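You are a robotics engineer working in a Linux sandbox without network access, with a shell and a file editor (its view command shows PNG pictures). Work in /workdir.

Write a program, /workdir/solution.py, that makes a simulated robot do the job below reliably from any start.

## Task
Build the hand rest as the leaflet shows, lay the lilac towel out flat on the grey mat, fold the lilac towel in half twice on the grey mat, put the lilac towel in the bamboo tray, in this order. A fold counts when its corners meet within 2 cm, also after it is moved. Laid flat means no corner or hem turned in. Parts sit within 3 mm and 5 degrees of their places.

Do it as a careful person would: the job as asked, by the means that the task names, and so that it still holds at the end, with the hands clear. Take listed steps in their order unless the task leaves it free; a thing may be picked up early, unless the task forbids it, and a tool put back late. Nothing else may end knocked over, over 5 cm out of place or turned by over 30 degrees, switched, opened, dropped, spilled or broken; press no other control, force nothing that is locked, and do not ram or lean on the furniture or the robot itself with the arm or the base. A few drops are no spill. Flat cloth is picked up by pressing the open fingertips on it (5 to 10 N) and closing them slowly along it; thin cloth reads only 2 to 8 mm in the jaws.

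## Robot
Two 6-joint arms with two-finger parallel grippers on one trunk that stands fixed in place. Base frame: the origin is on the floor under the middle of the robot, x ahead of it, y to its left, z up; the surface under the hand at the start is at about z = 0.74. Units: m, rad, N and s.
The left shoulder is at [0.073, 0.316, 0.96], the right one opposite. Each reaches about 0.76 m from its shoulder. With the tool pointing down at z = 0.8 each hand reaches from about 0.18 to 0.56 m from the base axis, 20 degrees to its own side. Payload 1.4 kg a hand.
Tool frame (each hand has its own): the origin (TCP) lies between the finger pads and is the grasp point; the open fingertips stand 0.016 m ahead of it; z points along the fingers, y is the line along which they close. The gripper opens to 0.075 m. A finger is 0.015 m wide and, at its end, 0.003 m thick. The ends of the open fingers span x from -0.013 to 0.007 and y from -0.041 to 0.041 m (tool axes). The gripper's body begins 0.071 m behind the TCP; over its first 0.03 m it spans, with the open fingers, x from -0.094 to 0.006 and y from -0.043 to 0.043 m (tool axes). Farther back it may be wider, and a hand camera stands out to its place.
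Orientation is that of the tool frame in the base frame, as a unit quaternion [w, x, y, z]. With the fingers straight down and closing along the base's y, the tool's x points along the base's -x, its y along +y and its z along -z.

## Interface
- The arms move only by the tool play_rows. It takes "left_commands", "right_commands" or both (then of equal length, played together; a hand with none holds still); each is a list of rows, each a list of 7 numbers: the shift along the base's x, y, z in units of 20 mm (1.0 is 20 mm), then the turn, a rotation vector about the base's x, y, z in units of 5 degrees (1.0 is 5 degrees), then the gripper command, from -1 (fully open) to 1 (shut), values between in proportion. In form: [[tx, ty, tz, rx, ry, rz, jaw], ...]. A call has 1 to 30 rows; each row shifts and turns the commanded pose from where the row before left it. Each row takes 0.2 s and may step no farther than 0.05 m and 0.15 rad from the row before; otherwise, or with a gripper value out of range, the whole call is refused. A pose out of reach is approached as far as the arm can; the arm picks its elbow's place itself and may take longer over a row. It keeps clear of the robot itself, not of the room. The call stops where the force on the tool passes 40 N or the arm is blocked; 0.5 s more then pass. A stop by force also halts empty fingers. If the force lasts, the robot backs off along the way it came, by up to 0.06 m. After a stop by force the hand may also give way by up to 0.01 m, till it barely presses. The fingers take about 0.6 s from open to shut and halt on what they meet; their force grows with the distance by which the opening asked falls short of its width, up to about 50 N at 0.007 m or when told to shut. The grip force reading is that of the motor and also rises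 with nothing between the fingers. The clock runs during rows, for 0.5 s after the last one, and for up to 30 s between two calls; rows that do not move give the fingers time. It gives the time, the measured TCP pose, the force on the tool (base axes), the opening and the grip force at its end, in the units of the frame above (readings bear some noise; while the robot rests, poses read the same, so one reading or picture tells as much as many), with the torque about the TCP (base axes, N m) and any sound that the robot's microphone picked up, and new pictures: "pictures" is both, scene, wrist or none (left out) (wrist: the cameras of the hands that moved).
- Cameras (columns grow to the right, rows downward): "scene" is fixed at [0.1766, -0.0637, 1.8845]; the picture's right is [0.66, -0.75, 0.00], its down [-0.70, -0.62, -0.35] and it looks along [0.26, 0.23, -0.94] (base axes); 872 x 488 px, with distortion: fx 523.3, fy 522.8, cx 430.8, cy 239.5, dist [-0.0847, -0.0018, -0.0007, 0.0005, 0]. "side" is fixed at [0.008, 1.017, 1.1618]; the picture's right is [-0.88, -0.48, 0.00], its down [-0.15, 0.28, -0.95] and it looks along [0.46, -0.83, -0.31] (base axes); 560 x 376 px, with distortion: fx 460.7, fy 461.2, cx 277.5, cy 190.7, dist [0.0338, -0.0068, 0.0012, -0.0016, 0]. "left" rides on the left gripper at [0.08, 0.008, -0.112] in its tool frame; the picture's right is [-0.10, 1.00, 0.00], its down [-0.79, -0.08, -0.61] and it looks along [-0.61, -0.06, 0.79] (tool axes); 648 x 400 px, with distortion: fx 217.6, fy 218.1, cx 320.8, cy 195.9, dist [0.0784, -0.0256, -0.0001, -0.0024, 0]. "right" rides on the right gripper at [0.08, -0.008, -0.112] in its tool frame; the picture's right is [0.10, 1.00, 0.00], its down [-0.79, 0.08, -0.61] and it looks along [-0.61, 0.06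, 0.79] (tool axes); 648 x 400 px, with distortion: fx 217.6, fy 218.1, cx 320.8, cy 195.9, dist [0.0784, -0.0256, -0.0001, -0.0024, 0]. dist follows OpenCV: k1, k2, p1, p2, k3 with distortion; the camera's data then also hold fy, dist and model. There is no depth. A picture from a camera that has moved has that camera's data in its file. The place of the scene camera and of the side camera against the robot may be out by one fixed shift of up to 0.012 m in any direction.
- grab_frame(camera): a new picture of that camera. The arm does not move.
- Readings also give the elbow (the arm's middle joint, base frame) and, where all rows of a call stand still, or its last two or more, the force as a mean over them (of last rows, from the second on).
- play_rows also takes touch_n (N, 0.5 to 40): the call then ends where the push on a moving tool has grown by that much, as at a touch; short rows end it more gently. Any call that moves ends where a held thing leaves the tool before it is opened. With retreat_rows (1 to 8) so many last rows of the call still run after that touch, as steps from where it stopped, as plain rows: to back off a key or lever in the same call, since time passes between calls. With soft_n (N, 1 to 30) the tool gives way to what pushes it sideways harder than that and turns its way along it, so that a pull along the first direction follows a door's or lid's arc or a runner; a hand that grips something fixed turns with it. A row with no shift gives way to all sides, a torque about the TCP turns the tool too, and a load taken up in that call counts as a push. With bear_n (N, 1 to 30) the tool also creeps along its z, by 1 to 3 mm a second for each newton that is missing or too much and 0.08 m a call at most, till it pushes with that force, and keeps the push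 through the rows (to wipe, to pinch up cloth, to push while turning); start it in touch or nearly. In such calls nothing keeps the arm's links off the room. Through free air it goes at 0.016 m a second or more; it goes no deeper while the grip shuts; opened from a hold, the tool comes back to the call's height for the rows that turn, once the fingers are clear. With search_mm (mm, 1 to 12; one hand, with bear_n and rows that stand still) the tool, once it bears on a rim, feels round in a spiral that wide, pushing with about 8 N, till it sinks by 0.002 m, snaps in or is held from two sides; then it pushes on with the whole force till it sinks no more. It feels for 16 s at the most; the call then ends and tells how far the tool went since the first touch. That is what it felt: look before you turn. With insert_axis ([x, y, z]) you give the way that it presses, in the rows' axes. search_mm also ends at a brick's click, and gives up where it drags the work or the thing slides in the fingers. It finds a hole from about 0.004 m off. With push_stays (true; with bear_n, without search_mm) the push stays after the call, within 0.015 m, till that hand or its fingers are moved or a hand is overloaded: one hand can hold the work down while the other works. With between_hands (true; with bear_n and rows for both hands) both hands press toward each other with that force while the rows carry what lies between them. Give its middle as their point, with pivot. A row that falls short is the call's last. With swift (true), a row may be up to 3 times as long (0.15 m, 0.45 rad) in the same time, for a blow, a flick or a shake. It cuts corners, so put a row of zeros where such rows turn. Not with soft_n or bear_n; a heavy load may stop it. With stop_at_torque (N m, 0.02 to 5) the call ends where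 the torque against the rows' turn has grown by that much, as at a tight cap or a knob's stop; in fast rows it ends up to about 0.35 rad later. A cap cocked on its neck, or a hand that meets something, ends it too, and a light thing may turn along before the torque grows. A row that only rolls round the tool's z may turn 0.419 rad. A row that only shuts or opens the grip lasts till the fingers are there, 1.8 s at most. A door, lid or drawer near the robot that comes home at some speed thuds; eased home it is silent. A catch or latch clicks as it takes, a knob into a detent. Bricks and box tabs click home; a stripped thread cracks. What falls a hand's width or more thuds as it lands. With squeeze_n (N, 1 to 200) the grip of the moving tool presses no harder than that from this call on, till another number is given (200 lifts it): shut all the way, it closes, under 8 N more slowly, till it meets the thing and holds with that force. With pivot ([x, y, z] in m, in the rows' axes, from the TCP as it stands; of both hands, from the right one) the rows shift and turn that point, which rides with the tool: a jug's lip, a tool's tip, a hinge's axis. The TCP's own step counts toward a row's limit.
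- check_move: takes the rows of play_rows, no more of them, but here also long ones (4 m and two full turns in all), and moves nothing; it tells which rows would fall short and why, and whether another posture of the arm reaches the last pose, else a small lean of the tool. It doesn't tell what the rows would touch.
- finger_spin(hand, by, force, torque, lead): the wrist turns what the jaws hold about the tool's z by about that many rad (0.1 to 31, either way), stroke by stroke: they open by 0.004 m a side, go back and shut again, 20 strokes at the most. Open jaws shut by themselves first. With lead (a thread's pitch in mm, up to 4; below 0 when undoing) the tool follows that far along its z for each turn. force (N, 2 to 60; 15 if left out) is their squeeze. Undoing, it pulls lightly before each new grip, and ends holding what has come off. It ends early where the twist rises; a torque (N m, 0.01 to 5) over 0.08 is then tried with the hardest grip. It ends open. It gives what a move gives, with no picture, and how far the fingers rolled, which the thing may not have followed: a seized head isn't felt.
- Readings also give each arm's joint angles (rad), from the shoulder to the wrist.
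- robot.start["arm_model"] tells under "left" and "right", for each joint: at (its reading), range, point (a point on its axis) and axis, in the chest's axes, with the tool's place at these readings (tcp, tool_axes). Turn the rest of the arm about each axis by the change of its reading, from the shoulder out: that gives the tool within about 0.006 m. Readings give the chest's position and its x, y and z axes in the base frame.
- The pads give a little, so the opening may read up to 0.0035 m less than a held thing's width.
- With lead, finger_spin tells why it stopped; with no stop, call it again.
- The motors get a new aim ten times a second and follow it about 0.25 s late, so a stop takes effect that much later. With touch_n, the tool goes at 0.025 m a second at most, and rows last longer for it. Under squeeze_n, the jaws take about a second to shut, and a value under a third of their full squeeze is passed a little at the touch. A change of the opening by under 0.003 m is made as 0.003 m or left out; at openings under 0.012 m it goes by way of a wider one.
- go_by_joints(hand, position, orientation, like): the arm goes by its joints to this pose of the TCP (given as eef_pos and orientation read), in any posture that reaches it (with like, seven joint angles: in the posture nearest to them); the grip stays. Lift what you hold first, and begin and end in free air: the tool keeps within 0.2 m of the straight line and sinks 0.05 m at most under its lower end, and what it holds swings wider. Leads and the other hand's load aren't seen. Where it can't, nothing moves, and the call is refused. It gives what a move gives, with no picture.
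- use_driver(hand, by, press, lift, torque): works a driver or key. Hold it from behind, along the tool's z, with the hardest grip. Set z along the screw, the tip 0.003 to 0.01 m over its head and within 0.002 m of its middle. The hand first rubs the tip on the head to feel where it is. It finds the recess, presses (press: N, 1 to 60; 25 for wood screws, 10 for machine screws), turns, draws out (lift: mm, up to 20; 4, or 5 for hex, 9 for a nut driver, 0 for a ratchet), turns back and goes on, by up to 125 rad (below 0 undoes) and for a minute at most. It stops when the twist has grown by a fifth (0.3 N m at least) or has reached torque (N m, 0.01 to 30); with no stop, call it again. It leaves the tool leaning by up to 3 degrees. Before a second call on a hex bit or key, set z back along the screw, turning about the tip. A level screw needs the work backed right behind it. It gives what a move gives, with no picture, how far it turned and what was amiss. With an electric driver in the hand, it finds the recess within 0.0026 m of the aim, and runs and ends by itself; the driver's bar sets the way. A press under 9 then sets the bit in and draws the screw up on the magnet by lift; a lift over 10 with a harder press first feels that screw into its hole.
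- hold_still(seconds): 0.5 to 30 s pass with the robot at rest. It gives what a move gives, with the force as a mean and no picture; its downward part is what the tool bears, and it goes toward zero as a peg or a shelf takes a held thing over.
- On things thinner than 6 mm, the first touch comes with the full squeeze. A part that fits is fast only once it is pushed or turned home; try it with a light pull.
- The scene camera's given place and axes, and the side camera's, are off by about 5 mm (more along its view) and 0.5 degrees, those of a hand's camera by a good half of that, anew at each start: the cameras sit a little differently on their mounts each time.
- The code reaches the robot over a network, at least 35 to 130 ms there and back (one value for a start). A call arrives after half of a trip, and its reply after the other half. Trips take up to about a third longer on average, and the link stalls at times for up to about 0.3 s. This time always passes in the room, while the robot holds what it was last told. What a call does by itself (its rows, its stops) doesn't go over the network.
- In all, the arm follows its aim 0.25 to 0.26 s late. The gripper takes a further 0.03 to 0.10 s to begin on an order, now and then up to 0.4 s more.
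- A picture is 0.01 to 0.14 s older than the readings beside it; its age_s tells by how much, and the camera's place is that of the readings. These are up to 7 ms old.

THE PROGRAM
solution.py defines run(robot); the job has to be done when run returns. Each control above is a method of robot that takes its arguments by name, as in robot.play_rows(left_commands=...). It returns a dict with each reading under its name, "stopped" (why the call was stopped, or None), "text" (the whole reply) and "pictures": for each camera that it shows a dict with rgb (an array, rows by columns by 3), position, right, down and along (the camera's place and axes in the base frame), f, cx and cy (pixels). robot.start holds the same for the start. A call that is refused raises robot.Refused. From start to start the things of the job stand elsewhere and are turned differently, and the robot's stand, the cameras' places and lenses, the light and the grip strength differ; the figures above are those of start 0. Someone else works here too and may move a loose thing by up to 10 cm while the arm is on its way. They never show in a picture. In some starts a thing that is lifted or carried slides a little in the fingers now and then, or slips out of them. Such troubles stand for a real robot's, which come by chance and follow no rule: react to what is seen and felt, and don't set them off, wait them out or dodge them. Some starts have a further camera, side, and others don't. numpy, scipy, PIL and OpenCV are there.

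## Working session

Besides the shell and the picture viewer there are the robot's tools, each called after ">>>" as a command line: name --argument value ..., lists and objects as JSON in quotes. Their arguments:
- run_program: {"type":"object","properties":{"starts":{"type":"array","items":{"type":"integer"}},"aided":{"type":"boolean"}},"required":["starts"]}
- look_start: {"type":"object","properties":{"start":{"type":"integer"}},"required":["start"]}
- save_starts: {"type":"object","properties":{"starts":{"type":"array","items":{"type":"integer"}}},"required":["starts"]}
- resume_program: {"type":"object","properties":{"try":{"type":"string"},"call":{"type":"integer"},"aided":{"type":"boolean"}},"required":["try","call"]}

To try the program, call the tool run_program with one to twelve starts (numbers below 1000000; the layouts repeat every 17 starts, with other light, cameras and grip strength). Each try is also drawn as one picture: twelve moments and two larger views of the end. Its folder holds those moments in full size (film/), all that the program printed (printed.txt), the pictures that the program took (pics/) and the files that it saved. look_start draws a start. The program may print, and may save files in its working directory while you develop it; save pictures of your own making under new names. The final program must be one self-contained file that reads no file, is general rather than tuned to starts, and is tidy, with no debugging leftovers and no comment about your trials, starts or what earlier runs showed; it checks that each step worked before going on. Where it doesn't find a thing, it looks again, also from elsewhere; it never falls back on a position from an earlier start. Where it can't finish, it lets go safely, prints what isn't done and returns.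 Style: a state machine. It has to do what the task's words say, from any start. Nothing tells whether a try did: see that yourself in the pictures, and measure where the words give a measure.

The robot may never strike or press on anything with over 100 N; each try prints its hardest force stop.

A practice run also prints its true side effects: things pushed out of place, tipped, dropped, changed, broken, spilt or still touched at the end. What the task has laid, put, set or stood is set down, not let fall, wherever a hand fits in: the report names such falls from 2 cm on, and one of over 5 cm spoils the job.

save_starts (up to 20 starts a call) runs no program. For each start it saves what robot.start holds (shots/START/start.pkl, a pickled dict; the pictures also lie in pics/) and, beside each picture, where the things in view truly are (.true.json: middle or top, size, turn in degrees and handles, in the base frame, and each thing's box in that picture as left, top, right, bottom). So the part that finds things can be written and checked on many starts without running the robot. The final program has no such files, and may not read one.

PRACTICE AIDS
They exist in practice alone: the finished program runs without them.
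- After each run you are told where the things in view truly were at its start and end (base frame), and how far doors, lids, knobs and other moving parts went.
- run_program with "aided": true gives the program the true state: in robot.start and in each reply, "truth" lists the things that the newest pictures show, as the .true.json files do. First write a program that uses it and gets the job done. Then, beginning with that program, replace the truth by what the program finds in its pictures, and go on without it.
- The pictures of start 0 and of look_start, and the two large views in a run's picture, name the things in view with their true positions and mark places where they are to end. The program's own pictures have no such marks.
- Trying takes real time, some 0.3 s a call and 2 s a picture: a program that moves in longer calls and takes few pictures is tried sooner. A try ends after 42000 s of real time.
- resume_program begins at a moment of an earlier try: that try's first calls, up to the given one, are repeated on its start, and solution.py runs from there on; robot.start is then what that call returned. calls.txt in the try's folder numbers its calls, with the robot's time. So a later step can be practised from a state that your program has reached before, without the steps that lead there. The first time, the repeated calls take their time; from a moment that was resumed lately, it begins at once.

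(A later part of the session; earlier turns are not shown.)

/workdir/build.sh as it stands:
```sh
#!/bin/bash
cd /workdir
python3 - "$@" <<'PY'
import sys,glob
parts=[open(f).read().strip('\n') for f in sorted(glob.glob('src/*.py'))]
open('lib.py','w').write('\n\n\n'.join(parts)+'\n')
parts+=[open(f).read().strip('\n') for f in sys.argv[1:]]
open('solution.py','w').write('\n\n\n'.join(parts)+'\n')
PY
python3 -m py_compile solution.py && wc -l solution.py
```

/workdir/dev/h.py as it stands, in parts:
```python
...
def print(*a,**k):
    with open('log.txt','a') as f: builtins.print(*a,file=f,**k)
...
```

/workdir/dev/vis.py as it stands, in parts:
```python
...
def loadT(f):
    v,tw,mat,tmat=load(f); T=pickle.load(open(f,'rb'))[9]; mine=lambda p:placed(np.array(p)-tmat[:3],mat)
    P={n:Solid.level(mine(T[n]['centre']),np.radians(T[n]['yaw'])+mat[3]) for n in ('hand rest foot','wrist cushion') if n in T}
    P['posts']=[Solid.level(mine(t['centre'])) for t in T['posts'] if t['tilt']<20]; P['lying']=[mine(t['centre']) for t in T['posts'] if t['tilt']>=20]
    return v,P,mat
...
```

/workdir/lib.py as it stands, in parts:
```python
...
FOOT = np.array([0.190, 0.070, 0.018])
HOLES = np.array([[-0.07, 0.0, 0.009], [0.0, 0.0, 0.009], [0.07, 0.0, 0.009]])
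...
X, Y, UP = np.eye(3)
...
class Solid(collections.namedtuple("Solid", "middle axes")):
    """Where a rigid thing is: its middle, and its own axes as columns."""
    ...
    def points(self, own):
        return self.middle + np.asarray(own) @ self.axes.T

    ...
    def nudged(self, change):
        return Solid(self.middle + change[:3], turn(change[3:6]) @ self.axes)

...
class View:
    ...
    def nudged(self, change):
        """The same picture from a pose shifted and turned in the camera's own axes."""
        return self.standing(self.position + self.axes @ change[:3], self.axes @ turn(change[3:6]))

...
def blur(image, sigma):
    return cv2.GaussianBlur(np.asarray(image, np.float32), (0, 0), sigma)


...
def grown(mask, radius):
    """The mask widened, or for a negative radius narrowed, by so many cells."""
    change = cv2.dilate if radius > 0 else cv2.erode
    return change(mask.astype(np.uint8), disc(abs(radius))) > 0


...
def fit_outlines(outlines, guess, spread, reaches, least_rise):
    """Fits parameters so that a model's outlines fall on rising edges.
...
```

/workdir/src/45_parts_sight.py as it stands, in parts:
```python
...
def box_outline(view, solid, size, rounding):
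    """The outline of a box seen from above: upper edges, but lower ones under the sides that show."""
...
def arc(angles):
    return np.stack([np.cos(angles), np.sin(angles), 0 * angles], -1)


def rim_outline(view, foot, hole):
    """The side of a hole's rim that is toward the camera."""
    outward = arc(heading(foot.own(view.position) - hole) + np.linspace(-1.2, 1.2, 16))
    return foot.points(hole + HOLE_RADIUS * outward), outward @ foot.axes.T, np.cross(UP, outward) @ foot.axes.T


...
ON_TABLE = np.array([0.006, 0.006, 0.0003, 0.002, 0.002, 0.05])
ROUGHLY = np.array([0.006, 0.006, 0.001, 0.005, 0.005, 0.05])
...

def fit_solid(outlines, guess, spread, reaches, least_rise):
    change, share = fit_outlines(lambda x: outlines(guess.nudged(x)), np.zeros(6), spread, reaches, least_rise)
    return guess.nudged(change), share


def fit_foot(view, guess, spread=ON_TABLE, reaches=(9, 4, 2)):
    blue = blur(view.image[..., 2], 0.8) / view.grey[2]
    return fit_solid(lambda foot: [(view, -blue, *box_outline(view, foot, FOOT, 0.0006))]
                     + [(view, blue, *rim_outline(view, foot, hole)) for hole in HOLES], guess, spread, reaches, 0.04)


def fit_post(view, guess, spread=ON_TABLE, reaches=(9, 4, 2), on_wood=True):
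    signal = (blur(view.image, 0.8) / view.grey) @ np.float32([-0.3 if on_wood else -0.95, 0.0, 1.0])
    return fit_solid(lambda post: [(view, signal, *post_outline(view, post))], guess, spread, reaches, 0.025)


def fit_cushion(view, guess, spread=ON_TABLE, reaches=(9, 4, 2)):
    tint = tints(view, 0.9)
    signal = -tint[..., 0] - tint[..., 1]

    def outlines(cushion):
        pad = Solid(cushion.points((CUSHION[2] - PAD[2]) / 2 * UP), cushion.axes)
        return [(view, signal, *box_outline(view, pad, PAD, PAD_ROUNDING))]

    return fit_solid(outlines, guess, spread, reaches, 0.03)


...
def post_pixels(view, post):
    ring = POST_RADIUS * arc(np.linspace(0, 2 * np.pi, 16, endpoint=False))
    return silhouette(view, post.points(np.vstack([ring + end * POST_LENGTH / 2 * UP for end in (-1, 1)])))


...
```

View /workdir/my/a.png

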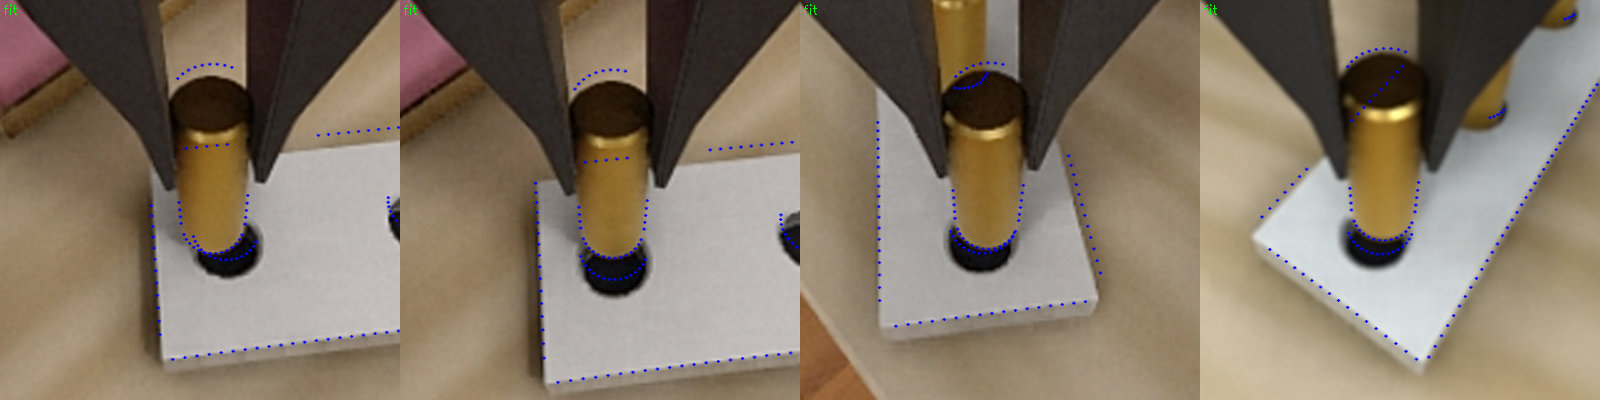

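```bash
cd /workdir && python3 - <<'EOF'
def sub(f,a,b):
    s=open(f).read(); assert a in s,(f,a); open(f,'w').write(s.replace(a,b))
f='src/45_parts_sight.py'
sub(f,'''def fit_solid(outlines, guess, spread, reaches, least_rise):
    change, share = fit_outlines(lambda x: outlines(guess.nudged(x)), np.zeros(6), spread, reaches, least_rise)
    return guess.nudged(change), share


def fit_foot(view, guess, spread=ON_TABLE, reaches=(9, 4, 2)):
    blue = blur(view.image[..., 2], 0.8) / view.grey[2]
    return fit_solid(lambda foot: [(view, -blue, *box_outline(view, foot, FOOT, 0.0006))]
                     + [(view, blue, *rim_outline(view, foot, hole)) for hole in HOLES], guess, spread, reaches, 0.04)
''','''def fit_solid(outlines, guess, spread, reaches, least_rise):
    change, share = fit_outlines(lambda x: outlines(guess.nudged(x)), np.zeros(6), spread, reaches, least_rise)
    return guess.nudged(change), share


def fit_about(fit, view, guess):
    """The best of the fits that begin at the guess and at places round it."""
    shifts = np.vstack([0 * X, 0.007 * arc(np.arange(6) * np.pi / 3), 0.005 * UP, -0.005 * UP])
    return max((fit(view, Solid(guess.middle + shift, guess.axes), ROUGHLY, (6, 3, 2)) for shift in shifts),
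               key=lambda found: found[1])


def fit_foot(view, guess, spread, reaches):
    blue = blur(view.image[..., 2], 0.8) / view.grey[2]

    def outlines(foot):
        top = Solid(foot.points(FOOT[2] / 2 * UP), foot.axes)
        return ([(view, -blue, *box_outline(view, foot, FOOT, 0.0006)),
                 (view, -blue, *box_outline(view, top, FOOT * [1, 1, 0], 0.0002))]
                + [(view, blue, *rim_outline(view, foot, hole)) for hole in HOLES])

    return fit_solid(outlines, guess, spread, reaches, 0.025)
''')
sub(f,'def fit_cushion(view, guess, spread=ON_TABLE, reaches=(9, 4, 2)):','def fit_cushion(view, guess, spread, reaches):')
EOF
./build.sh >/dev/null; cat > dev/t_ff.py <<'EOF'
from vis import *
import time
from multiprocessing import Pool
def one(f):
    v,P,mat=loadT(f); ft=P['hand rest foot']
    for p in P['posts']: 
        q=fit_post(v,p,np.array([0.006,0.006,0.0001,0.004,0.004,0.03]),on_wood=False)[0] if p.middle[2]>0.79 else p
        v.hidden=v.hidden|grown(post_pixels(v,q),2)
    r=np.random.RandomState(1); t=time.time()
    fs=[fit_about(fit_foot,v,ft.nudged(np.r_[r.randn(2)*0.004,0,0,0,r.randn()*0.015])) for _ in range(3)]
    return f,np.array([x[0].middle-ft.middle for x in fs])*1000,[x[1] for x in fs],(time.time()-t)/3
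F=[]
for d in sorted(glob.glob('runs/026_start*')):
    A=sorted(glob.glob(d+'/s*over*.pkl')); F+=A[:3]
with Pool(8) as p:
    for f,e,s,t in p.map(one,F): print(f[14:-14],e[0].round(1),'spread',np.ptp(e,axis=0).max().round(1),np.round(s,2),round(t,1))
EOF
nproc; OMP_NUM_THREADS=1 python3 dev/t_ff.py
```

```text
2
0/s06 [0.2 2.6 2.8] spread 0.0 [1. 1. 1.] 20.5
0/s10 [0.3 2.7 2.6] spread 0.4 [0.99 0.99 0.99] 20.4
0/s14 [0.8 2.5 3. ] spread 0.0 [0.98 0.97 0.97] 21.3
1/s06 [ 1.5 -5.4 -7.2] spread 0.7 [0.9  0.83 0.9 ] 19.4
1/s13 [-2.9 -3.9 -6.2] spread 0.6 [0.95 1.   0.94] 21.3
1/s26 [ 0.7  0.8 -5.2] spread 1.3 [0.96 0.95 0.95] 21.9
12/s08 [ 3.   3.1 -0.2] spread 0.9 [0.86 0.85 0.86] 19.7
12/s12 [1.6 2.4 2.1] spread 0.5 [0.99 1.   1.  ] 18.8
12/s16 [1.4 3.  1.3] spread 0.0 [1. 1. 1.] 20.4
15/s08 [ 0.8  2.5 -1.5] spread 0.1 [1. 1. 1.] 18.5
15/s12 [ 0.9  2.7 -2.2] spread 0.4 [0.99 0.98 0.96] 21.6
15/s16 [ 0.8  2.1 -0.5] spread 1.1 [0.85 0.85 0.85] 22.2
16/s06 [-3.9 -2.5 -8.3] spread 3.5 [0.87 0.94 0.42] 22.1
16/s08 [-2.8 -3.8 -7.4] spread 3.2 [0.42 0.99 0.41] 22.3
16/s10 [-3.3 -3.5 -6.9] spread 3.1 [0.42 0.99 0.42] 22.5
3/s08 [-0.4  3.1 -1.8] spread 0.0 [0.85 0.85 0.85] 22.5
3/s12 [-1.3  3.4 -3. ] spread 0.0 [1. 1. 1.] 23.4
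3/s16 [-2.2  2.7 -3. ] spread 0.8 [0.91 0.95 0.91] 23.5
4/s06 [1.9 3.7 7.4] spread 0.0 [0.99 1.   0.99] 22.1
4/s10 [2.3 4.  5.5] spread 0.0 [1. 1. 1.] 21.6
4/s14 [2.  3.6 3.6] spread 0.0 [0.84 0.83 0.84] 22.3
5/s06 [2.9 1.6 1.4] spread 0.0 [1.   1.   0.99] 22.4
5/s10 [ 3.4  2.3 -0.1] spread 0.2 [1. 1. 1.] 20.8
5/s14 [ 3.5  2.2 -1.1] spread 0.8 [0.86 0.86 0.88] 21.9
6/s06 [-1.4  1.7 -4.6] spread 0.9 [0.85 0.85 0.82] 21.6
6/s105 [3.6 4.6 0. ] spread 13.7 [0.06 0.39 0.05] 20.3
6/s107 [-4.7  3.1  0. ] spread 16.9 [0.07 0.38 0.04] 19.9
7/s09 [ 2.4  2.5 -0.1] spread 0.0 [1. 1. 1.] 21.2
7/s13 [ 3.4  2.7 -1.2] spread 0.5 [1.   0.98 0.99] 19.4
7/s17 [ 3.9  2.4 -1. ] spread 0.0 [0.87 0.86 0.86] 19.7
8/s06 [ 1.5  1.6 -4.2] spread 0.0 [0.94 0.94 0.94] 24.6
8/s10 [ 1.3  0.4 -4.4] spread 0.6 [0.84 0.82 0.85] 18.4
8/s14 [ 0.8  1.3 -4.4] spread 0.0 [0.92 0.92 0.92] 8.2
9/s06 [ 2.2  0.4 -2.2] spread 0.0 [1. 1. 1.] 5.7
9/s10 [ 2.8  0.4 -4.2] spread 0.8 [0.9  0.88 0.89] 6.8
9/s17 [ 1.4  0.7 -3.5] spread 0.5 [0.96 0.96 0.95] 5.4
```

```bash
cd /workdir && for k in 1 7 9; do echo == $k; grep -B3 -A3 "^TROUBLE" runs/026_start$k/log.txt | grep -v "^CALL\|^--" | sed -E 's/st foot\([^)]*\) cushion\([^)]*\)//; s/plan\(from <[^>]*>/plan(/' | cut -c1-150; grep -E "^stopped|sound|thud" runs/026_start$k/texts.txt | grep -v "push\|touch" | cut -c1-170 | sort | uniq -c; done; grep -h "^stopped" runs/026_start*/texts.txt | sed -E 's/[0-9.]+/N/g' | sort | uniq -c | sort -rn | cut -c1-200
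```

```text
== 1
[90] post <322.6 339.2 772.6 | -0.0 0.0 -0.0> plan( to <415.0 565.5 780.0 | 0.0 0.0 36.8> lift 0.035 cost 0.00 w 0.021)
[95 t=145.5 real=147] took   l p=[319 339 778] w=21.0 f=[0 0 0]
     T   (469 608 780 t0) (589 353 772 t0) (312 338 773 t0)
TROUBLE the post is not in the hand
[99 t=149.8 real=151]    l p=[317 340 857] w=37.4 f=[0 0 0]
     T   (469 608 780 t0) (589 353 772 t0) (312 338 773 t0)
   !! 135 ["left hand out of reach, approached as far as the arm can: row 3 (row 3: the arm can't take that pose from this posture; short by 0.016 m a
   !! 136 ["left hand out of reach, approached as far as the arm can: row 1 (row 1: the arm can't take that pose from this posture; short by 0.011 m a
   !! 143 ["left hand out of reach, approached as far as the arm can: row 5 (row 5: the arm can't take that pose from this posture; short by 0.01 m an
TROUBLE the post was stopped on its way
[144 t=212.0 real=218]   OOR l p=[595 346 837] w=37.2 f=[ 2  2 -1]
     T   (469 608 780 t0) (594 354 773 t0) (416 564 780 t0)
[148] post <593.6 353.9 772.4 | -0.0 -0.0 0.0> plan( to <360.4 521.5 780.0 | 0.0 0.0 36.4> lift 0.06 cost 0.30 w 0.021)
[153 t=228.3 real=233] took   l p=[596 355 776] w=21.0 f=[0 0 1]
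     T   (469 608 780 t0) (594 356 773 t0) (416 564 780 t0)
TROUBLE the post is not in the hand
[158 t=233.9 real=239]    l p=[545 392 867] w=37.0 f=[ 0 -1  0]
     T   (469 608 780 t0) (610 343 751 t90) (416 564 780 t0)
     11 stopped in row 1 (left hand): the force on the tool changed by as much as was asked; the commanded pose now lies on the row's line, as far along as the tool got
      1 stopped in row 2 (left hand): the held thing left the tool; the commanded pose is now the measured one
      1 stopped in row 4 (left hand): the held thing left the tool; the commanded pose is now the measured one
== 7
[26] post <313.3 254.1 772.5 | -0.0 0.0 0.0> plan( to <526.2 311.6 780.2 | 0.0 0.0 1.4> lift 0.035 cost 0.00 w 0.021)
[30 t=52.2 real=52] took   l p=[311 257 777] w=21.0 f=[0 0 1]
     T   (292 334 772 t0) (323 422 772 t0) (312 254 773 t1)
TROUBLE the post is not in the hand
[34 t=56.8 real=56]    l p=[309 256 859] w=37.0 f=[-1  0  0]
     T   (292 334 772 t0) (323 422 772 t0) (316 253 773 t0)
      9 stopped in row 1 (left hand): the force on the tool changed by as much as was asked; the commanded pose now lies on the row's line, as far along as the tool got
      1 stopped in row 2 (left hand): the held thing left the tool; the commanded pose is now the measured one
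== 9
[80] post <545.3 202.6 772.5 | -0.0 -0.0 0.0> plan( to <358.6 332.8 780.0 | 0.0 0.0 6.3> lift 0.035 cost 0.08 w 0.021)
[87 t=122.5 real=129] took   l p=[544 198 777] w=21.1 f=[-1  0  0]
     T   (289 322 780 t0) (428 341 780 t0) (544 202 775 t1)
TROUBLE the post is not in the hand
[92 t=127.8 real=134]    l p=[536 202 857] w=37.0 f=[0 0 0]
     T   (289 322 780 t0) (428 341 780 t0) (542 197 773 t0)
     13 stopped in row 1 (left hand): the force on the tool changed by as much as was asked; the commanded pose now lies on the row's line, as far along as the tool got
      1 stopped in row 1 (left hand): the held thing left the tool; the commanded pose is now the measured one
    227 stopped in row N (left hand): the force on the tool changed by as much as was asked; the commanded pose now lies on the row's line, as far along as the tool got
      4 stopped in row N (left hand): the held thing left the tool; the commanded pose is now the measured one
```

```bash
cd /workdir && wc -l src/*.py dev/*.py && cat build.sh && cat src/00_head.py src/20_camera.py
```

```text
    47 src/00_head.py
   153 src/10_geom.py
   133 src/20_camera.py
   259 src/30_rig.py
   155 src/40_calib.py
   260 src/45_parts_sight.py
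    77 src/50_towel_sight.py
   157 src/55_transfer.py
   254 src/57_assembly.py
   194 src/60_towel.py
    16 dev/a1.py
    11 dev/a2.py
    17 dev/a3.py
    18 dev/b1.py
    28 dev/cal_data.py
    24 dev/cam0.py
    19 dev/crop.py
    28 dev/e1.py
     3 dev/e2.py
    10 dev/e3.py
    22 dev/e4.py
     4 dev/e5.py
    64 dev/fit0.py
    34 dev/fit1.py
    58 dev/grip_fit.py
    75 dev/h.py
    33 dev/k0.py
    47 dev/m0.py
    19 dev/mkset.py
    12 dev/p.py
    12 dev/s_a.py
    16 dev/s_c.py
    11 dev/sheet.py
    20 dev/t.py
    13 dev/t_b.py
    21 dev/t_cal.py
    15 dev/t_col.py
    20 dev/t_dim.py
    25 dev/t_dim2.py
    16 dev/t_ff.py
    10 dev/t_hp.py
    18 dev/t_p1.py
    12 dev/t_plan.py
    15 dev/t_tw.py
    20 dev/truth.py
    33 dev/vis.py
    10 dev/zoom.py
  2518 total
#!/bin/bash
cd /workdir
python3 - "$@" <<'PY'
import sys,glob
parts=[open(f).read().strip('\n') for f in sorted(glob.glob('src/*.py'))]
open('lib.py','w').write('\n\n\n'.join(parts)+'\n')
parts+=[open(f).read().strip('\n') for f in sys.argv[1:]]
open('solution.py','w').write('\n\n\n'.join(parts)+'\n')
PY
python3 -m py_compile solution.py && wc -l solution.py
"""Builds the hand rest, spreads the towel on the mat, folds it twice and lays it in the tray."""

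import collections
import contextlib
import functools
import itertools

import cv2
import numpy as np
from scipy import ndimage
from scipy.optimize import least_squares
from scipy.spatial.transform import Rotation

# Sizes of the things (m).
TABLE_Z = 0.740
MAT_Z = 0.741
MAT_SIZE = (0.400, 0.380)
TOWEL = 0.292
CLOTH_Z = 0.745
FOOT = np.array([0.190, 0.070, 0.018])
HOLES = np.array([[-0.07, 0.0, 0.009], [0.0, 0.0, 0.009], [0.07, 0.0, 0.009]])
HOLE_RADIUS, HOLE_DEPTH = 0.0115, 0.0105
POST = np.array([0.022, 0.022, 0.065])
POST_RADIUS, POST_LENGTH, POST_BEVEL = 0.0102, 0.065, 0.0003
CUSHION, SOCKET_DEPTH = np.array([0.204, 0.056, 0.040]), 0.009
PAD, PAD_ROUNDING = np.array([0.201, 0.055, 0.028]), 0.008
TRAY = np.array([0.210, 0.210, 0.024])

# The robot (m, rad).
SIDES = ("left", "right")
SIGN = {"left": 1.0, "right": -1.0}
SHOULDER = {side: np.array([0.06, 0.3 * SIGN[side], 0.96]) for side in SIDES}
SHOULDER_OFFSET, UPPER_ARM, FOREARM, FOREARM_BEND, WRIST = 0.02, 0.264, 0.2523, 0.2402, 0.0741
WRIST_TO_TCP = np.array([0.0442, 0.0, 0.1662])
JOINT_LOW = np.array([-2.5, -1.53, 0.04, -1.535, -1.53, -2.055])
JOINT_HIGH = np.array([2.5, 2.05, 3.05, 1.535, 1.53, 2.055])
STAND = np.array([0.158, 0.46, 0.80])
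PARK = np.array([0.13, 0.58, 0.98])
TRAVEL_Z = 0.90
OPEN = 0.075
TIP = 0.016
X, Y, UP = np.eye(3)
BOX_CORNERS = np.array(list(itertools.product((-0.5, 0.5), repeat=3)))


class Trouble(Exception):
    """A step did not work out."""
# ---------------------------------------------------------------------------------------------
# Pictures
# ---------------------------------------------------------------------------------------------

class View:
    """A picture with the place, axes and lens of the camera that took it."""

    def __init__(self, image, position, axes, lens, hidden=None, grey=None):
        self.image, self.position, self.axes, self.lens, self.grey = image, position, axes, lens, grey
        self.hidden = np.zeros(image.shape[:2], bool) if hidden is None else hidden

    @classmethod
    def of(cls, picture):
        left, _, right = np.linalg.svd(np.array([picture["right"], picture["down"], picture["along"]], float).T)
        matrix = np.array([[picture["f"], 0, picture["cx"]], [0, picture.get("fy", picture["f"]), picture["cy"]],
                           [0, 0, 1]], float)
        lens = matrix, np.array(picture.get("dist", np.zeros(5)), float)
        return cls(np.asarray(picture["rgb"], np.float32), np.array(picture["position"], float), left @ right, lens)

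    def standing(self, position, axes):
        return View(self.image, position, axes, self.lens, self.hidden, self.grey)

    def nudged(self, change):
        """The same picture from a pose shifted and turned in the camera's own axes."""
        return self.standing(self.position + self.axes @ change[:3], self.axes @ turn(change[3:6]))

    def pixels(self, points):
        local = (np.asarray(points, float) - self.position) @ self.axes
        depth = np.maximum(local[..., 2], 1e-3)
        x, y = local[..., 0] / depth, local[..., 1] / depth
        matrix, (k1, k2, p1, p2, k3) = self.lens
        r2 = np.minimum(x * x + y * y, 3.0)
        gain = 1 + r2 * (k1 + r2 * (k2 + r2 * k3))
        u = x * gain + 2 * p1 * x * y + p2 * (r2 + 2 * np.minimum(x * x, 3.0))
        v = y * gain + 2 * p2 * x * y + p1 * (r2 + 2 * np.minimum(y * y, 3.0))
        return np.stack([u * matrix[0, 0] + matrix[0, 2], v * matrix[1, 1] + matrix[1, 2]], -1)

    def rays(self, pixels):
        flat = cv2.undistortPointsIter(np.asarray(pixels, float).reshape(-1, 1, 2), *self.lens, None, None,
                                       (3, 30, 1e-6)).reshape(-1, 2)
        return unit(np.c_[flat, np.ones(len(flat))] @ self.axes.T)

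    def on_level(self, pixels, z):
        rays = self.rays(pixels)
        return self.position + rays * ((z - self.position[2]) / np.minimum(rays[:, 2], -1e-3))[:, None]

    def shows(self, pixels, border=2):
        """Which of the pixels lie in the picture and not behind the robot."""
        height, width = self.hidden.shape
        u, v = pixels[..., 0], pixels[..., 1]
        inside = (u >= border) & (u <= width - 1 - border) & (v >= border) & (v <= height - 1 - border)
        return inside & ~self.hidden[np.clip(v, 0, height - 1).astype(int), np.clip(u, 0, width - 1).astype(int)]


def sample(image, pixels):
    """The image's values at these (column, row) places."""
    if image.ndim == 3:
        return np.stack([sample(image[..., c], pixels) for c in range(image.shape[2])], -1)
    return ndimage.map_coordinates(image, [pixels[..., 1], pixels[..., 0]], order=1, mode="nearest")


def blur(image, sigma):
    return cv2.GaussianBlur(np.asarray(image, np.float32), (0, 0), sigma)


def disc(radius):
    size = 2 * int(round(radius)) + 1
    return cv2.getStructuringElement(cv2.MORPH_ELLIPSE, (size, size))


def grown(mask, radius):
    """The mask widened, or for a negative radius narrowed, by so many cells."""
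    change = cv2.dilate if radius > 0 else cv2.erode
    return change(mask.astype(np.uint8), disc(abs(radius))) > 0


def largest(mask):
    """The mask's largest connected patch."""
    labels, count = ndimage.label(mask)
    return labels == 1 + np.bincount(labels.ravel())[1:].argmax() if count else mask


def outline_in(view, points, outward, along):
    """The pixels of an outline's points and its outward normals there."""
    pixels = view.pixels(points)
    tangent = unit(view.pixels(points + 1e-4 * along) - pixels)
    normals = np.stack([tangent[..., 1], -tangent[..., 0]], -1)
    out = view.pixels(points + 1e-4 * outward) - pixels
    return pixels, normals * np.where((normals * out).sum(-1) < 0, -1.0, 1.0)[..., None]


def steepest_rise(signal, pixels, normals, reach):
    """Where along each normal the signal rises most steeply, and by how much a pixel."""
    steps = np.arange(-reach - 1.5, reach + 1.6, 0.5)
    profile = sample(signal, pixels[:, None] + normals[:, None] * steps[:, None])
    slope = (profile[:, 4:] - profile[:, :-4]) / 2
    best = 1 + np.argmax(slope[:, 1:-1], 1)
    before, peak, after = (slope[np.arange(len(slope)), best + k] for k in (-1, 0, 1))
    is_peak = (peak >= before) & (peak >= after)
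    shift = steps[best + 2] + 0.25 * np.clip((before - after) / np.minimum(before - 2 * peak + after, -1e-9), -1, 1)
    return pixels + normals * shift[:, None], np.where(is_peak, peak, 0.0)


def fit_outlines(outlines, guess, spread, reaches, least_rise):
    """Fits parameters so that a model's outlines fall on rising edges.

    outlines(parameters) lists (view, signal, points, outward, along) for each part of the outline.
    Gives the parameters and the share of the visible outline that lies on an edge."""
    guess, spread = np.asarray(guess, float), np.asarray(spread, float)
    change, share = np.zeros(len(guess)), 0.0
    for reach in reaches:
        found, shown = [], 0
        for view, signal, points, outward, along in outlines(guess + change * spread):
            pixels, normals = outline_in(view, points, outward, along)
            edges, rise = steepest_rise(signal, pixels, normals, reach)
            seen = view.shows(pixels)
            shown += seen.sum()
            keep = seen & view.shows(edges) & (rise > least_rise)
            found.append((keep, edges[keep], normals[keep]))

        def misses(x):
            return np.concatenate([((part[0].pixels(part[2][keep]) - edges) * normals).sum(1)
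                                   for part, (keep, edges, normals) in zip(outlines(guess + x * spread), found)])

        scale = max(0.4, reach / 5)
        change = least_squares(lambda x: np.r_[softened(misses(x), scale), 0.7 * x], change, max_nfev=12).x
        share = np.sum(np.abs(misses(change)) < 1.2) / max(shown, 20)
    return guess + change * spread, share


def softened(misses, scale):
    """Residuals whose squares grow slowly beyond the scale, so that strays weigh little."""
    return np.sign(misses) * scale * np.sqrt(np.log1p((misses / scale) ** 2))
```

```bash
cd /workdir && cat src/45_parts_sight.py
```

```text
# ---------------------------------------------------------------------------------------------
# Seeing the parts of the hand rest
# ---------------------------------------------------------------------------------------------

def mat_colour(views, mat):
    """The colour that the grey mat has for one camera."""
    grid = placed(np.dstack(np.meshgrid(*[np.linspace(-0.16, 0.16, 21)] * 2, 0.0)).reshape(-1, 3), mat)
    pixels = [view.pixels(grid) for view in views]
    return np.median(np.vstack([sample(view.image, p[view.shows(p)]) for view, p in zip(views, pixels)]), 0)


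def tints(view, sigma=1.0):
    """Log red over green, log blue over green and log brightness, all against the mat's colour."""
    logs = np.log(blur(view.image, sigma) / view.grey + 0.03)
    return np.dstack([logs[..., 0] - logs[..., 1], logs[..., 2] - logs[..., 1], logs.mean(2)])


def ramp(values, low, high):
    return np.clip((values - low) / (high - low), 0.0, 1.0).astype(np.float32)


def colours(view):
    """How white, black, gold, pink and wooden each pixel is, from 0 to 1."""
    red, blue, bright = np.moveaxis(tints(view, 0.8), 2, 0)
    return {"white": ramp(blue - red, -0.42, -0.25) * ramp(bright, 0.1, 0.35) * ramp(red, 0.25, 0.15),
            "black": ramp(bright, -0.2, -1.0),
            "gold": ramp(-blue - red, 0.27, 0.45) * ramp(-blue, 0.5, 0.7),
            "pink": ramp(red + blue, 0.05, 0.35) * ramp(red - blue, 0.15, 0.3),
            "wood": ramp(np.abs(red - 0.19), 0.14, 0.09) * ramp(np.abs(blue + 0.37), 0.21, 0.15)}


def box_outline(view, solid, size, rounding):
    """The outline of a box seen from above: upper edges, but lower ones under the sides that show."""
    points, outward = rectangle(size[:2] - 3 * rounding * np.ones(2), 0.004)
    camera, along = solid.own(view.position), np.cross(UP, outward)
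    points = points + 0.5 * rounding * outward
    shows = ((camera - points) * outward).sum(1) > rounding
    points[:, 2] = np.where(shows, -size[2] / 2, size[2] / 2 - rounding)
    across = unit(np.cross(along, camera - points))
    points += rounding * np.where(shows[:, None], outward, across)
    return solid.points(points), across @ solid.axes.T, along @ solid.axes.T


def arc(angles):
    return np.stack([np.cos(angles), np.sin(angles), 0 * angles], -1)


def rim_outline(view, foot, hole):
    """The side of a hole's rim that is toward the camera."""
    outward = arc(heading(foot.own(view.position) - hole) + np.linspace(-1.2, 1.2, 16))
    return foot.points(hole + HOLE_RADIUS * outward), outward @ foot.axes.T, np.cross(UP, outward) @ foot.axes.T


def post_outline(view, post):
    """The outline of a post, which is long along its own z: two sides and two round ends."""
    camera = post.own(view.position)
    toward, side = heading(camera), np.arccos(min(1.0, POST_RADIUS / norm(camera[:2])))
    outward = arc(np.repeat([toward - side, toward + side], 14))
    points = [POST_RADIUS * outward + np.tile(np.linspace(-0.45, 0.45, 14), 2)[:, None] * POST_LENGTH * UP]
    parts = [(outward, np.tile(UP, (28, 1)))]
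    for end in (-1, 1):
        cap_shows = end * camera[2] > POST_LENGTH / 2
        outward = arc(toward + np.pi * cap_shows + np.linspace(-1.2, 1.2, 14))
        points.append((POST_RADIUS - POST_BEVEL) * outward + end * (POST_LENGTH / 2 - POST_BEVEL) * UP)
        parts.append((outward + end * UP, np.cross(UP, outward)))
    return (post.points(np.vstack(points)), *(np.vstack(part) @ post.axes.T for part in zip(*parts)))


# How far a part may be from a guess at its place: shift (m) and turn (rad).
ON_TABLE = np.array([0.006, 0.006, 0.0003, 0.002, 0.002, 0.05])
ROUGHLY = np.array([0.006, 0.006, 0.001, 0.005, 0.005, 0.05])
IN_HAND = np.array([0.004, 0.004, 0.0001, 0.004, 0.004, 0.03])


def fit_solid(outlines, guess, spread, reaches, least_rise):
    change, share = fit_outlines(lambda x: outlines(guess.nudged(x)), np.zeros(6), spread, reaches, least_rise)
    return guess.nudged(change), share


def fit_about(fit, view, guess):
    """The best of the fits that begin at the guess and at places round it."""
    shifts = np.vstack([0 * X, 0.007 * arc(np.arange(6) * np.pi / 3), 0.005 * UP, -0.005 * UP])
    return max((fit(view, Solid(guess.middle + shift, guess.axes), ROUGHLY, (6, 3, 2)) for shift in shifts),
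               key=lambda found: found[1])


def fit_foot(view, guess, spread, reaches):
    blue = blur(view.image[..., 2], 0.8) / view.grey[2]

    def outlines(foot):
        top = Solid(foot.points(FOOT[2] / 2 * UP), foot.axes)
        return ([(view, -blue, *box_outline(view, foot, FOOT, 0.0006)),
                 (view, -blue, *box_outline(view, top, FOOT * [1, 1, 0], 0.0002))]
                + [(view, blue, *rim_outline(view, foot, hole)) for hole in HOLES])

    return fit_solid(outlines, guess, spread, reaches, 0.025)


def fit_post(view, guess, spread=ON_TABLE, reaches=(9, 4, 2), on_wood=True):
    signal = (blur(view.image, 0.8) / view.grey) @ np.float32([-0.3 if on_wood else -0.95, 0.0, 1.0])
    return fit_solid(lambda post: [(view, signal, *post_outline(view, post))], guess, spread, reaches, 0.025)


def fit_cushion(view, guess, spread, reaches):
    tint = tints(view, 0.9)
    signal = -tint[..., 0] - tint[..., 1]

    def outlines(cushion):
        pad = Solid(cushion.points((CUSHION[2] - PAD[2]) / 2 * UP), cushion.axes)
        return [(view, signal, *box_outline(view, pad, PAD, PAD_ROUNDING))]

    return fit_solid(outlines, guess, spread, reaches, 0.03)


def silhouette(view, points):
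    """The pixels that a convex thing with these outer points covers."""
    mask = np.zeros(view.hidden.shape, np.uint8)
    hull = cv2.convexHull(np.clip(16 * view.pixels(points), -3e4, 3e4).round().astype(np.int32))
    return cv2.fillConvexPoly(mask, hull, 1, cv2.LINE_8, 4) > 0


def post_pixels(view, post):
    ring = POST_RADIUS * arc(np.linspace(0, 2 * np.pi, 16, endpoint=False))
    return silhouette(view, post.points(np.vstack([ring + end * POST_LENGTH / 2 * UP for end in (-1, 1)])))


def box_pixels(view, solid, size):
    return silhouette(view, solid.points(BOX_CORNERS * size))


def seated_post(foot, hole):
    return Solid(foot.points(hole + (POST_LENGTH / 2 - HOLE_DEPTH) * UP), foot.axes)


def seated_cushion(foot):
    return Solid(foot.points((FOOT[2] / 2 - HOLE_DEPTH + POST_LENGTH - SOCKET_DEPTH + CUSHION[2] / 2) * UP), foot.axes)


def standing_post(place, level=TABLE_Z):
    return Solid.level(at_height(place, level + POST_LENGTH / 2))


def lying_post(place, yaw, level=TABLE_Z):
    return Solid(at_height(place, level + POST[0] / 2), turn(yaw * UP) @ turn(np.pi / 2 * Y))


def stands(post):
    return abs(post.axes[2, 2]) > 0.9


def post_guesses(view, chart, gold, level=TABLE_Z):
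    """The likeliest standing post and the likeliest lying post on this level, from the gold in the picture."""
    slices = [chart.drawn(view, level + z, gold)[0] for z in np.linspace(0.005, POST_LENGTH - 0.003, 7)]
    column = blur(np.mean(slices, 0), 0.006 / chart.cell)
    _, middle, yaw = chart.best_rectangle(chart.drawn(view, level + POST[0] / 2, gold)[0], POST[:0:-1], 0.009,
                                          np.arange(0, np.pi, np.pi / 18))
    return standing_post(chart.points.reshape(-1, 2)[column.argmax()], level), lying_post(middle, yaw, level)


def post_near(view, guess, others):
    """The post at about this place as a hand's camera sees it, standing or lying; None if there is none."""
    gold = colours(view)["gold"] * ~view.hidden
    for other in others:
        gold *= ~post_pixels(view, other)
    level = guess.middle[2] - POST[2 if stands(guess) else 0] / 2
    fits = [fit_post(view, post) for post in post_guesses(view, Chart.around(guess.middle, 0.06, 0.002), gold, level)]
    post, share = max(fits, key=lambda fit: fit[1] + gold[post_pixels(view, fit[0])].sum() / (gold.sum() + 1))
    inside = post_pixels(view, post) & ~view.hidden
    return post if share > 0.5 and inside.any() and gold[inside].mean() > 0.5 else None


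class Bench:
    """The table and the hand rest's parts as the scene camera shows them."""

    def __init__(self, view, mat):
        self.view, self.mat, self.colours = view, mat, colours(view)
        self.chart = Chart(mat[:2] + [-0.3, -0.25], mat[:2] + [0.245, 0.75], 0.003)
        self.find_table()
        self.cushion = self.find_cushion()
        self.foot = self.find_foot()
        self.filled = [self.foot is not None and self.is_filled(hole) for hole in HOLES]
        self.posts = self.find_posts()

    def drawn(self, colour, z):
        return self.chart.drawn(self.view, z, self.colours[colour])[0]

    def find_table(self):
        local = (self.chart.points - self.mat[:2]) @ turn(self.mat[3] * UP)[:2, :2]
        self.off_mat = np.linalg.norm(np.maximum(np.abs(local) - np.array(MAT_SIZE) / 2, 0), axis=2)
        self.bare = (self.drawn("wood", TABLE_Z) > 0.5) | (self.off_mat < 0.008)
        self.bare = grown(grown(self.bare, 1), -1) & self.chart.drawn(self.view, TABLE_Z)[1]
        self.table = grown(self.chart.under(self.chart.points[largest(grown(self.bare, -4))]), 4)

    def find_cushion(self):
        pink = self.drawn("pink", TABLE_Z + CUSHION[2] - PAD[2] / 2)
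        score, middle, yaw = self.chart.best_rectangle(pink, PAD, 0.02, np.arange(0, np.pi, 0.06))
        if score < 0.45:
            return None
        guess = Solid.level(at_height(middle, TABLE_Z + CUSHION[2] / 2), yaw)
        return fit_cushion(self.view, guess, ON_TABLE, (4, 2))[0]

    def find_foot(self):
        z = TABLE_Z + FOOT[2]
        white = self.drawn("white", z)
        solid = np.maximum(white, ndimage.binary_fill_holes(white > 0.5))
        score, middle, yaw = self.chart.best_rectangle(solid, FOOT, 0.02, np.arange(0, np.pi, 0.06))
        if score < 0.55:
            return None
        return fit_foot(self.view, Solid.level(at_height(middle, TABLE_Z + FOOT[2] / 2), yaw), ON_TABLE, (4, 2))[0]

    def is_filled(self, hole):
        post = seated_post(self.foot, hole)
        shaft = self.view.pixels(post.points(np.linspace(-0.015, 0.03, 8)[:, None] * UP))
        floor = self.view.pixels(self.foot.points(hole))
        return bool(sample(self.colours["white"], shaft).mean() < 0.3
                    and sample(self.colours["gold"], shaft).mean() > 0.25
                    and sample(self.colours["black"], floor[None])[0] < 0.9)

    def find_posts(self):
        """The posts that are not in the foot."""
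        gold, posts = self.colours["gold"].copy(), []
        for post in self.seated():
            gold *= ~grown(post_pixels(self.view, post), 2)
        if self.cushion:
            gold *= ~grown(box_pixels(self.view, self.cushion, CUSHION), 2)
        edge = cv2.convexHull(self.chart.points[self.table].astype(np.float32))[:, 0]
        gold *= silhouette(self.view, [at_height(point, TABLE_Z + z) for point in edge for z in (0.0, 0.03)])
        for _ in range(len(HOLES) - sum(self.filled)):
            guesses = post_guesses(self.view, self.chart, gold)
            masks = [post_pixels(self.view, post) for post in guesses]
            scores = [gold[mask].sum() / (mask.sum() + gold[grown(mask, 6) & ~mask].sum()) for mask in masks]
            post = guesses[int(scores[1] > scores[0] + 0.05)]
            if max(scores) > 0.25:
                posts.append(self.resting(post))
                gold *= ~grown(post_pixels(self.view, post), 2)
        return posts

    def resting(self, post):
        """A post that seems to be inside the foot is on top of it, nearer to the camera."""
        if self.foot is None or np.any(np.abs(self.foot.own(post.middle)[:2]) > FOOT[:2] / 2 + 0.005):
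            return post
        ray = self.view.position - post.middle
        return Solid(post.middle + ray * FOOT[2] / ray[2], post.axes)

    def seated(self):
        return [seated_post(self.foot, hole) for hole, filled in zip(HOLES, self.filled) if filled]

    def obstacles(self, *without):
        """The parts as boxes, but for these."""
        boxes = [(self.foot, FOOT), (self.cushion, CUSHION)] + [(post, POST) for post in self.posts + self.seated()]
        return [(solid, size) for solid, size in boxes if solid and not any(solid is other for other in without)]

    def room(self, *gone):
        """How far each cell is from the table's edge and from everything on it but these boxes."""
        free = self.bare.copy()
        for solid, size in gone:
            free |= self.chart.drawn(self.view, TABLE_Z, grown(box_pixels(self.view, solid, size), 3))[0] > 0.5
        for solid, size in self.obstacles(*[solid for solid, _ in gone]):
            free &= ~self.chart.under(solid.points(BOX_CORNERS * size))
        return self.chart.cell * ndimage.distance_transform_edt(np.pad(self.table & free, 1))[1:-1, 1:-1]
```

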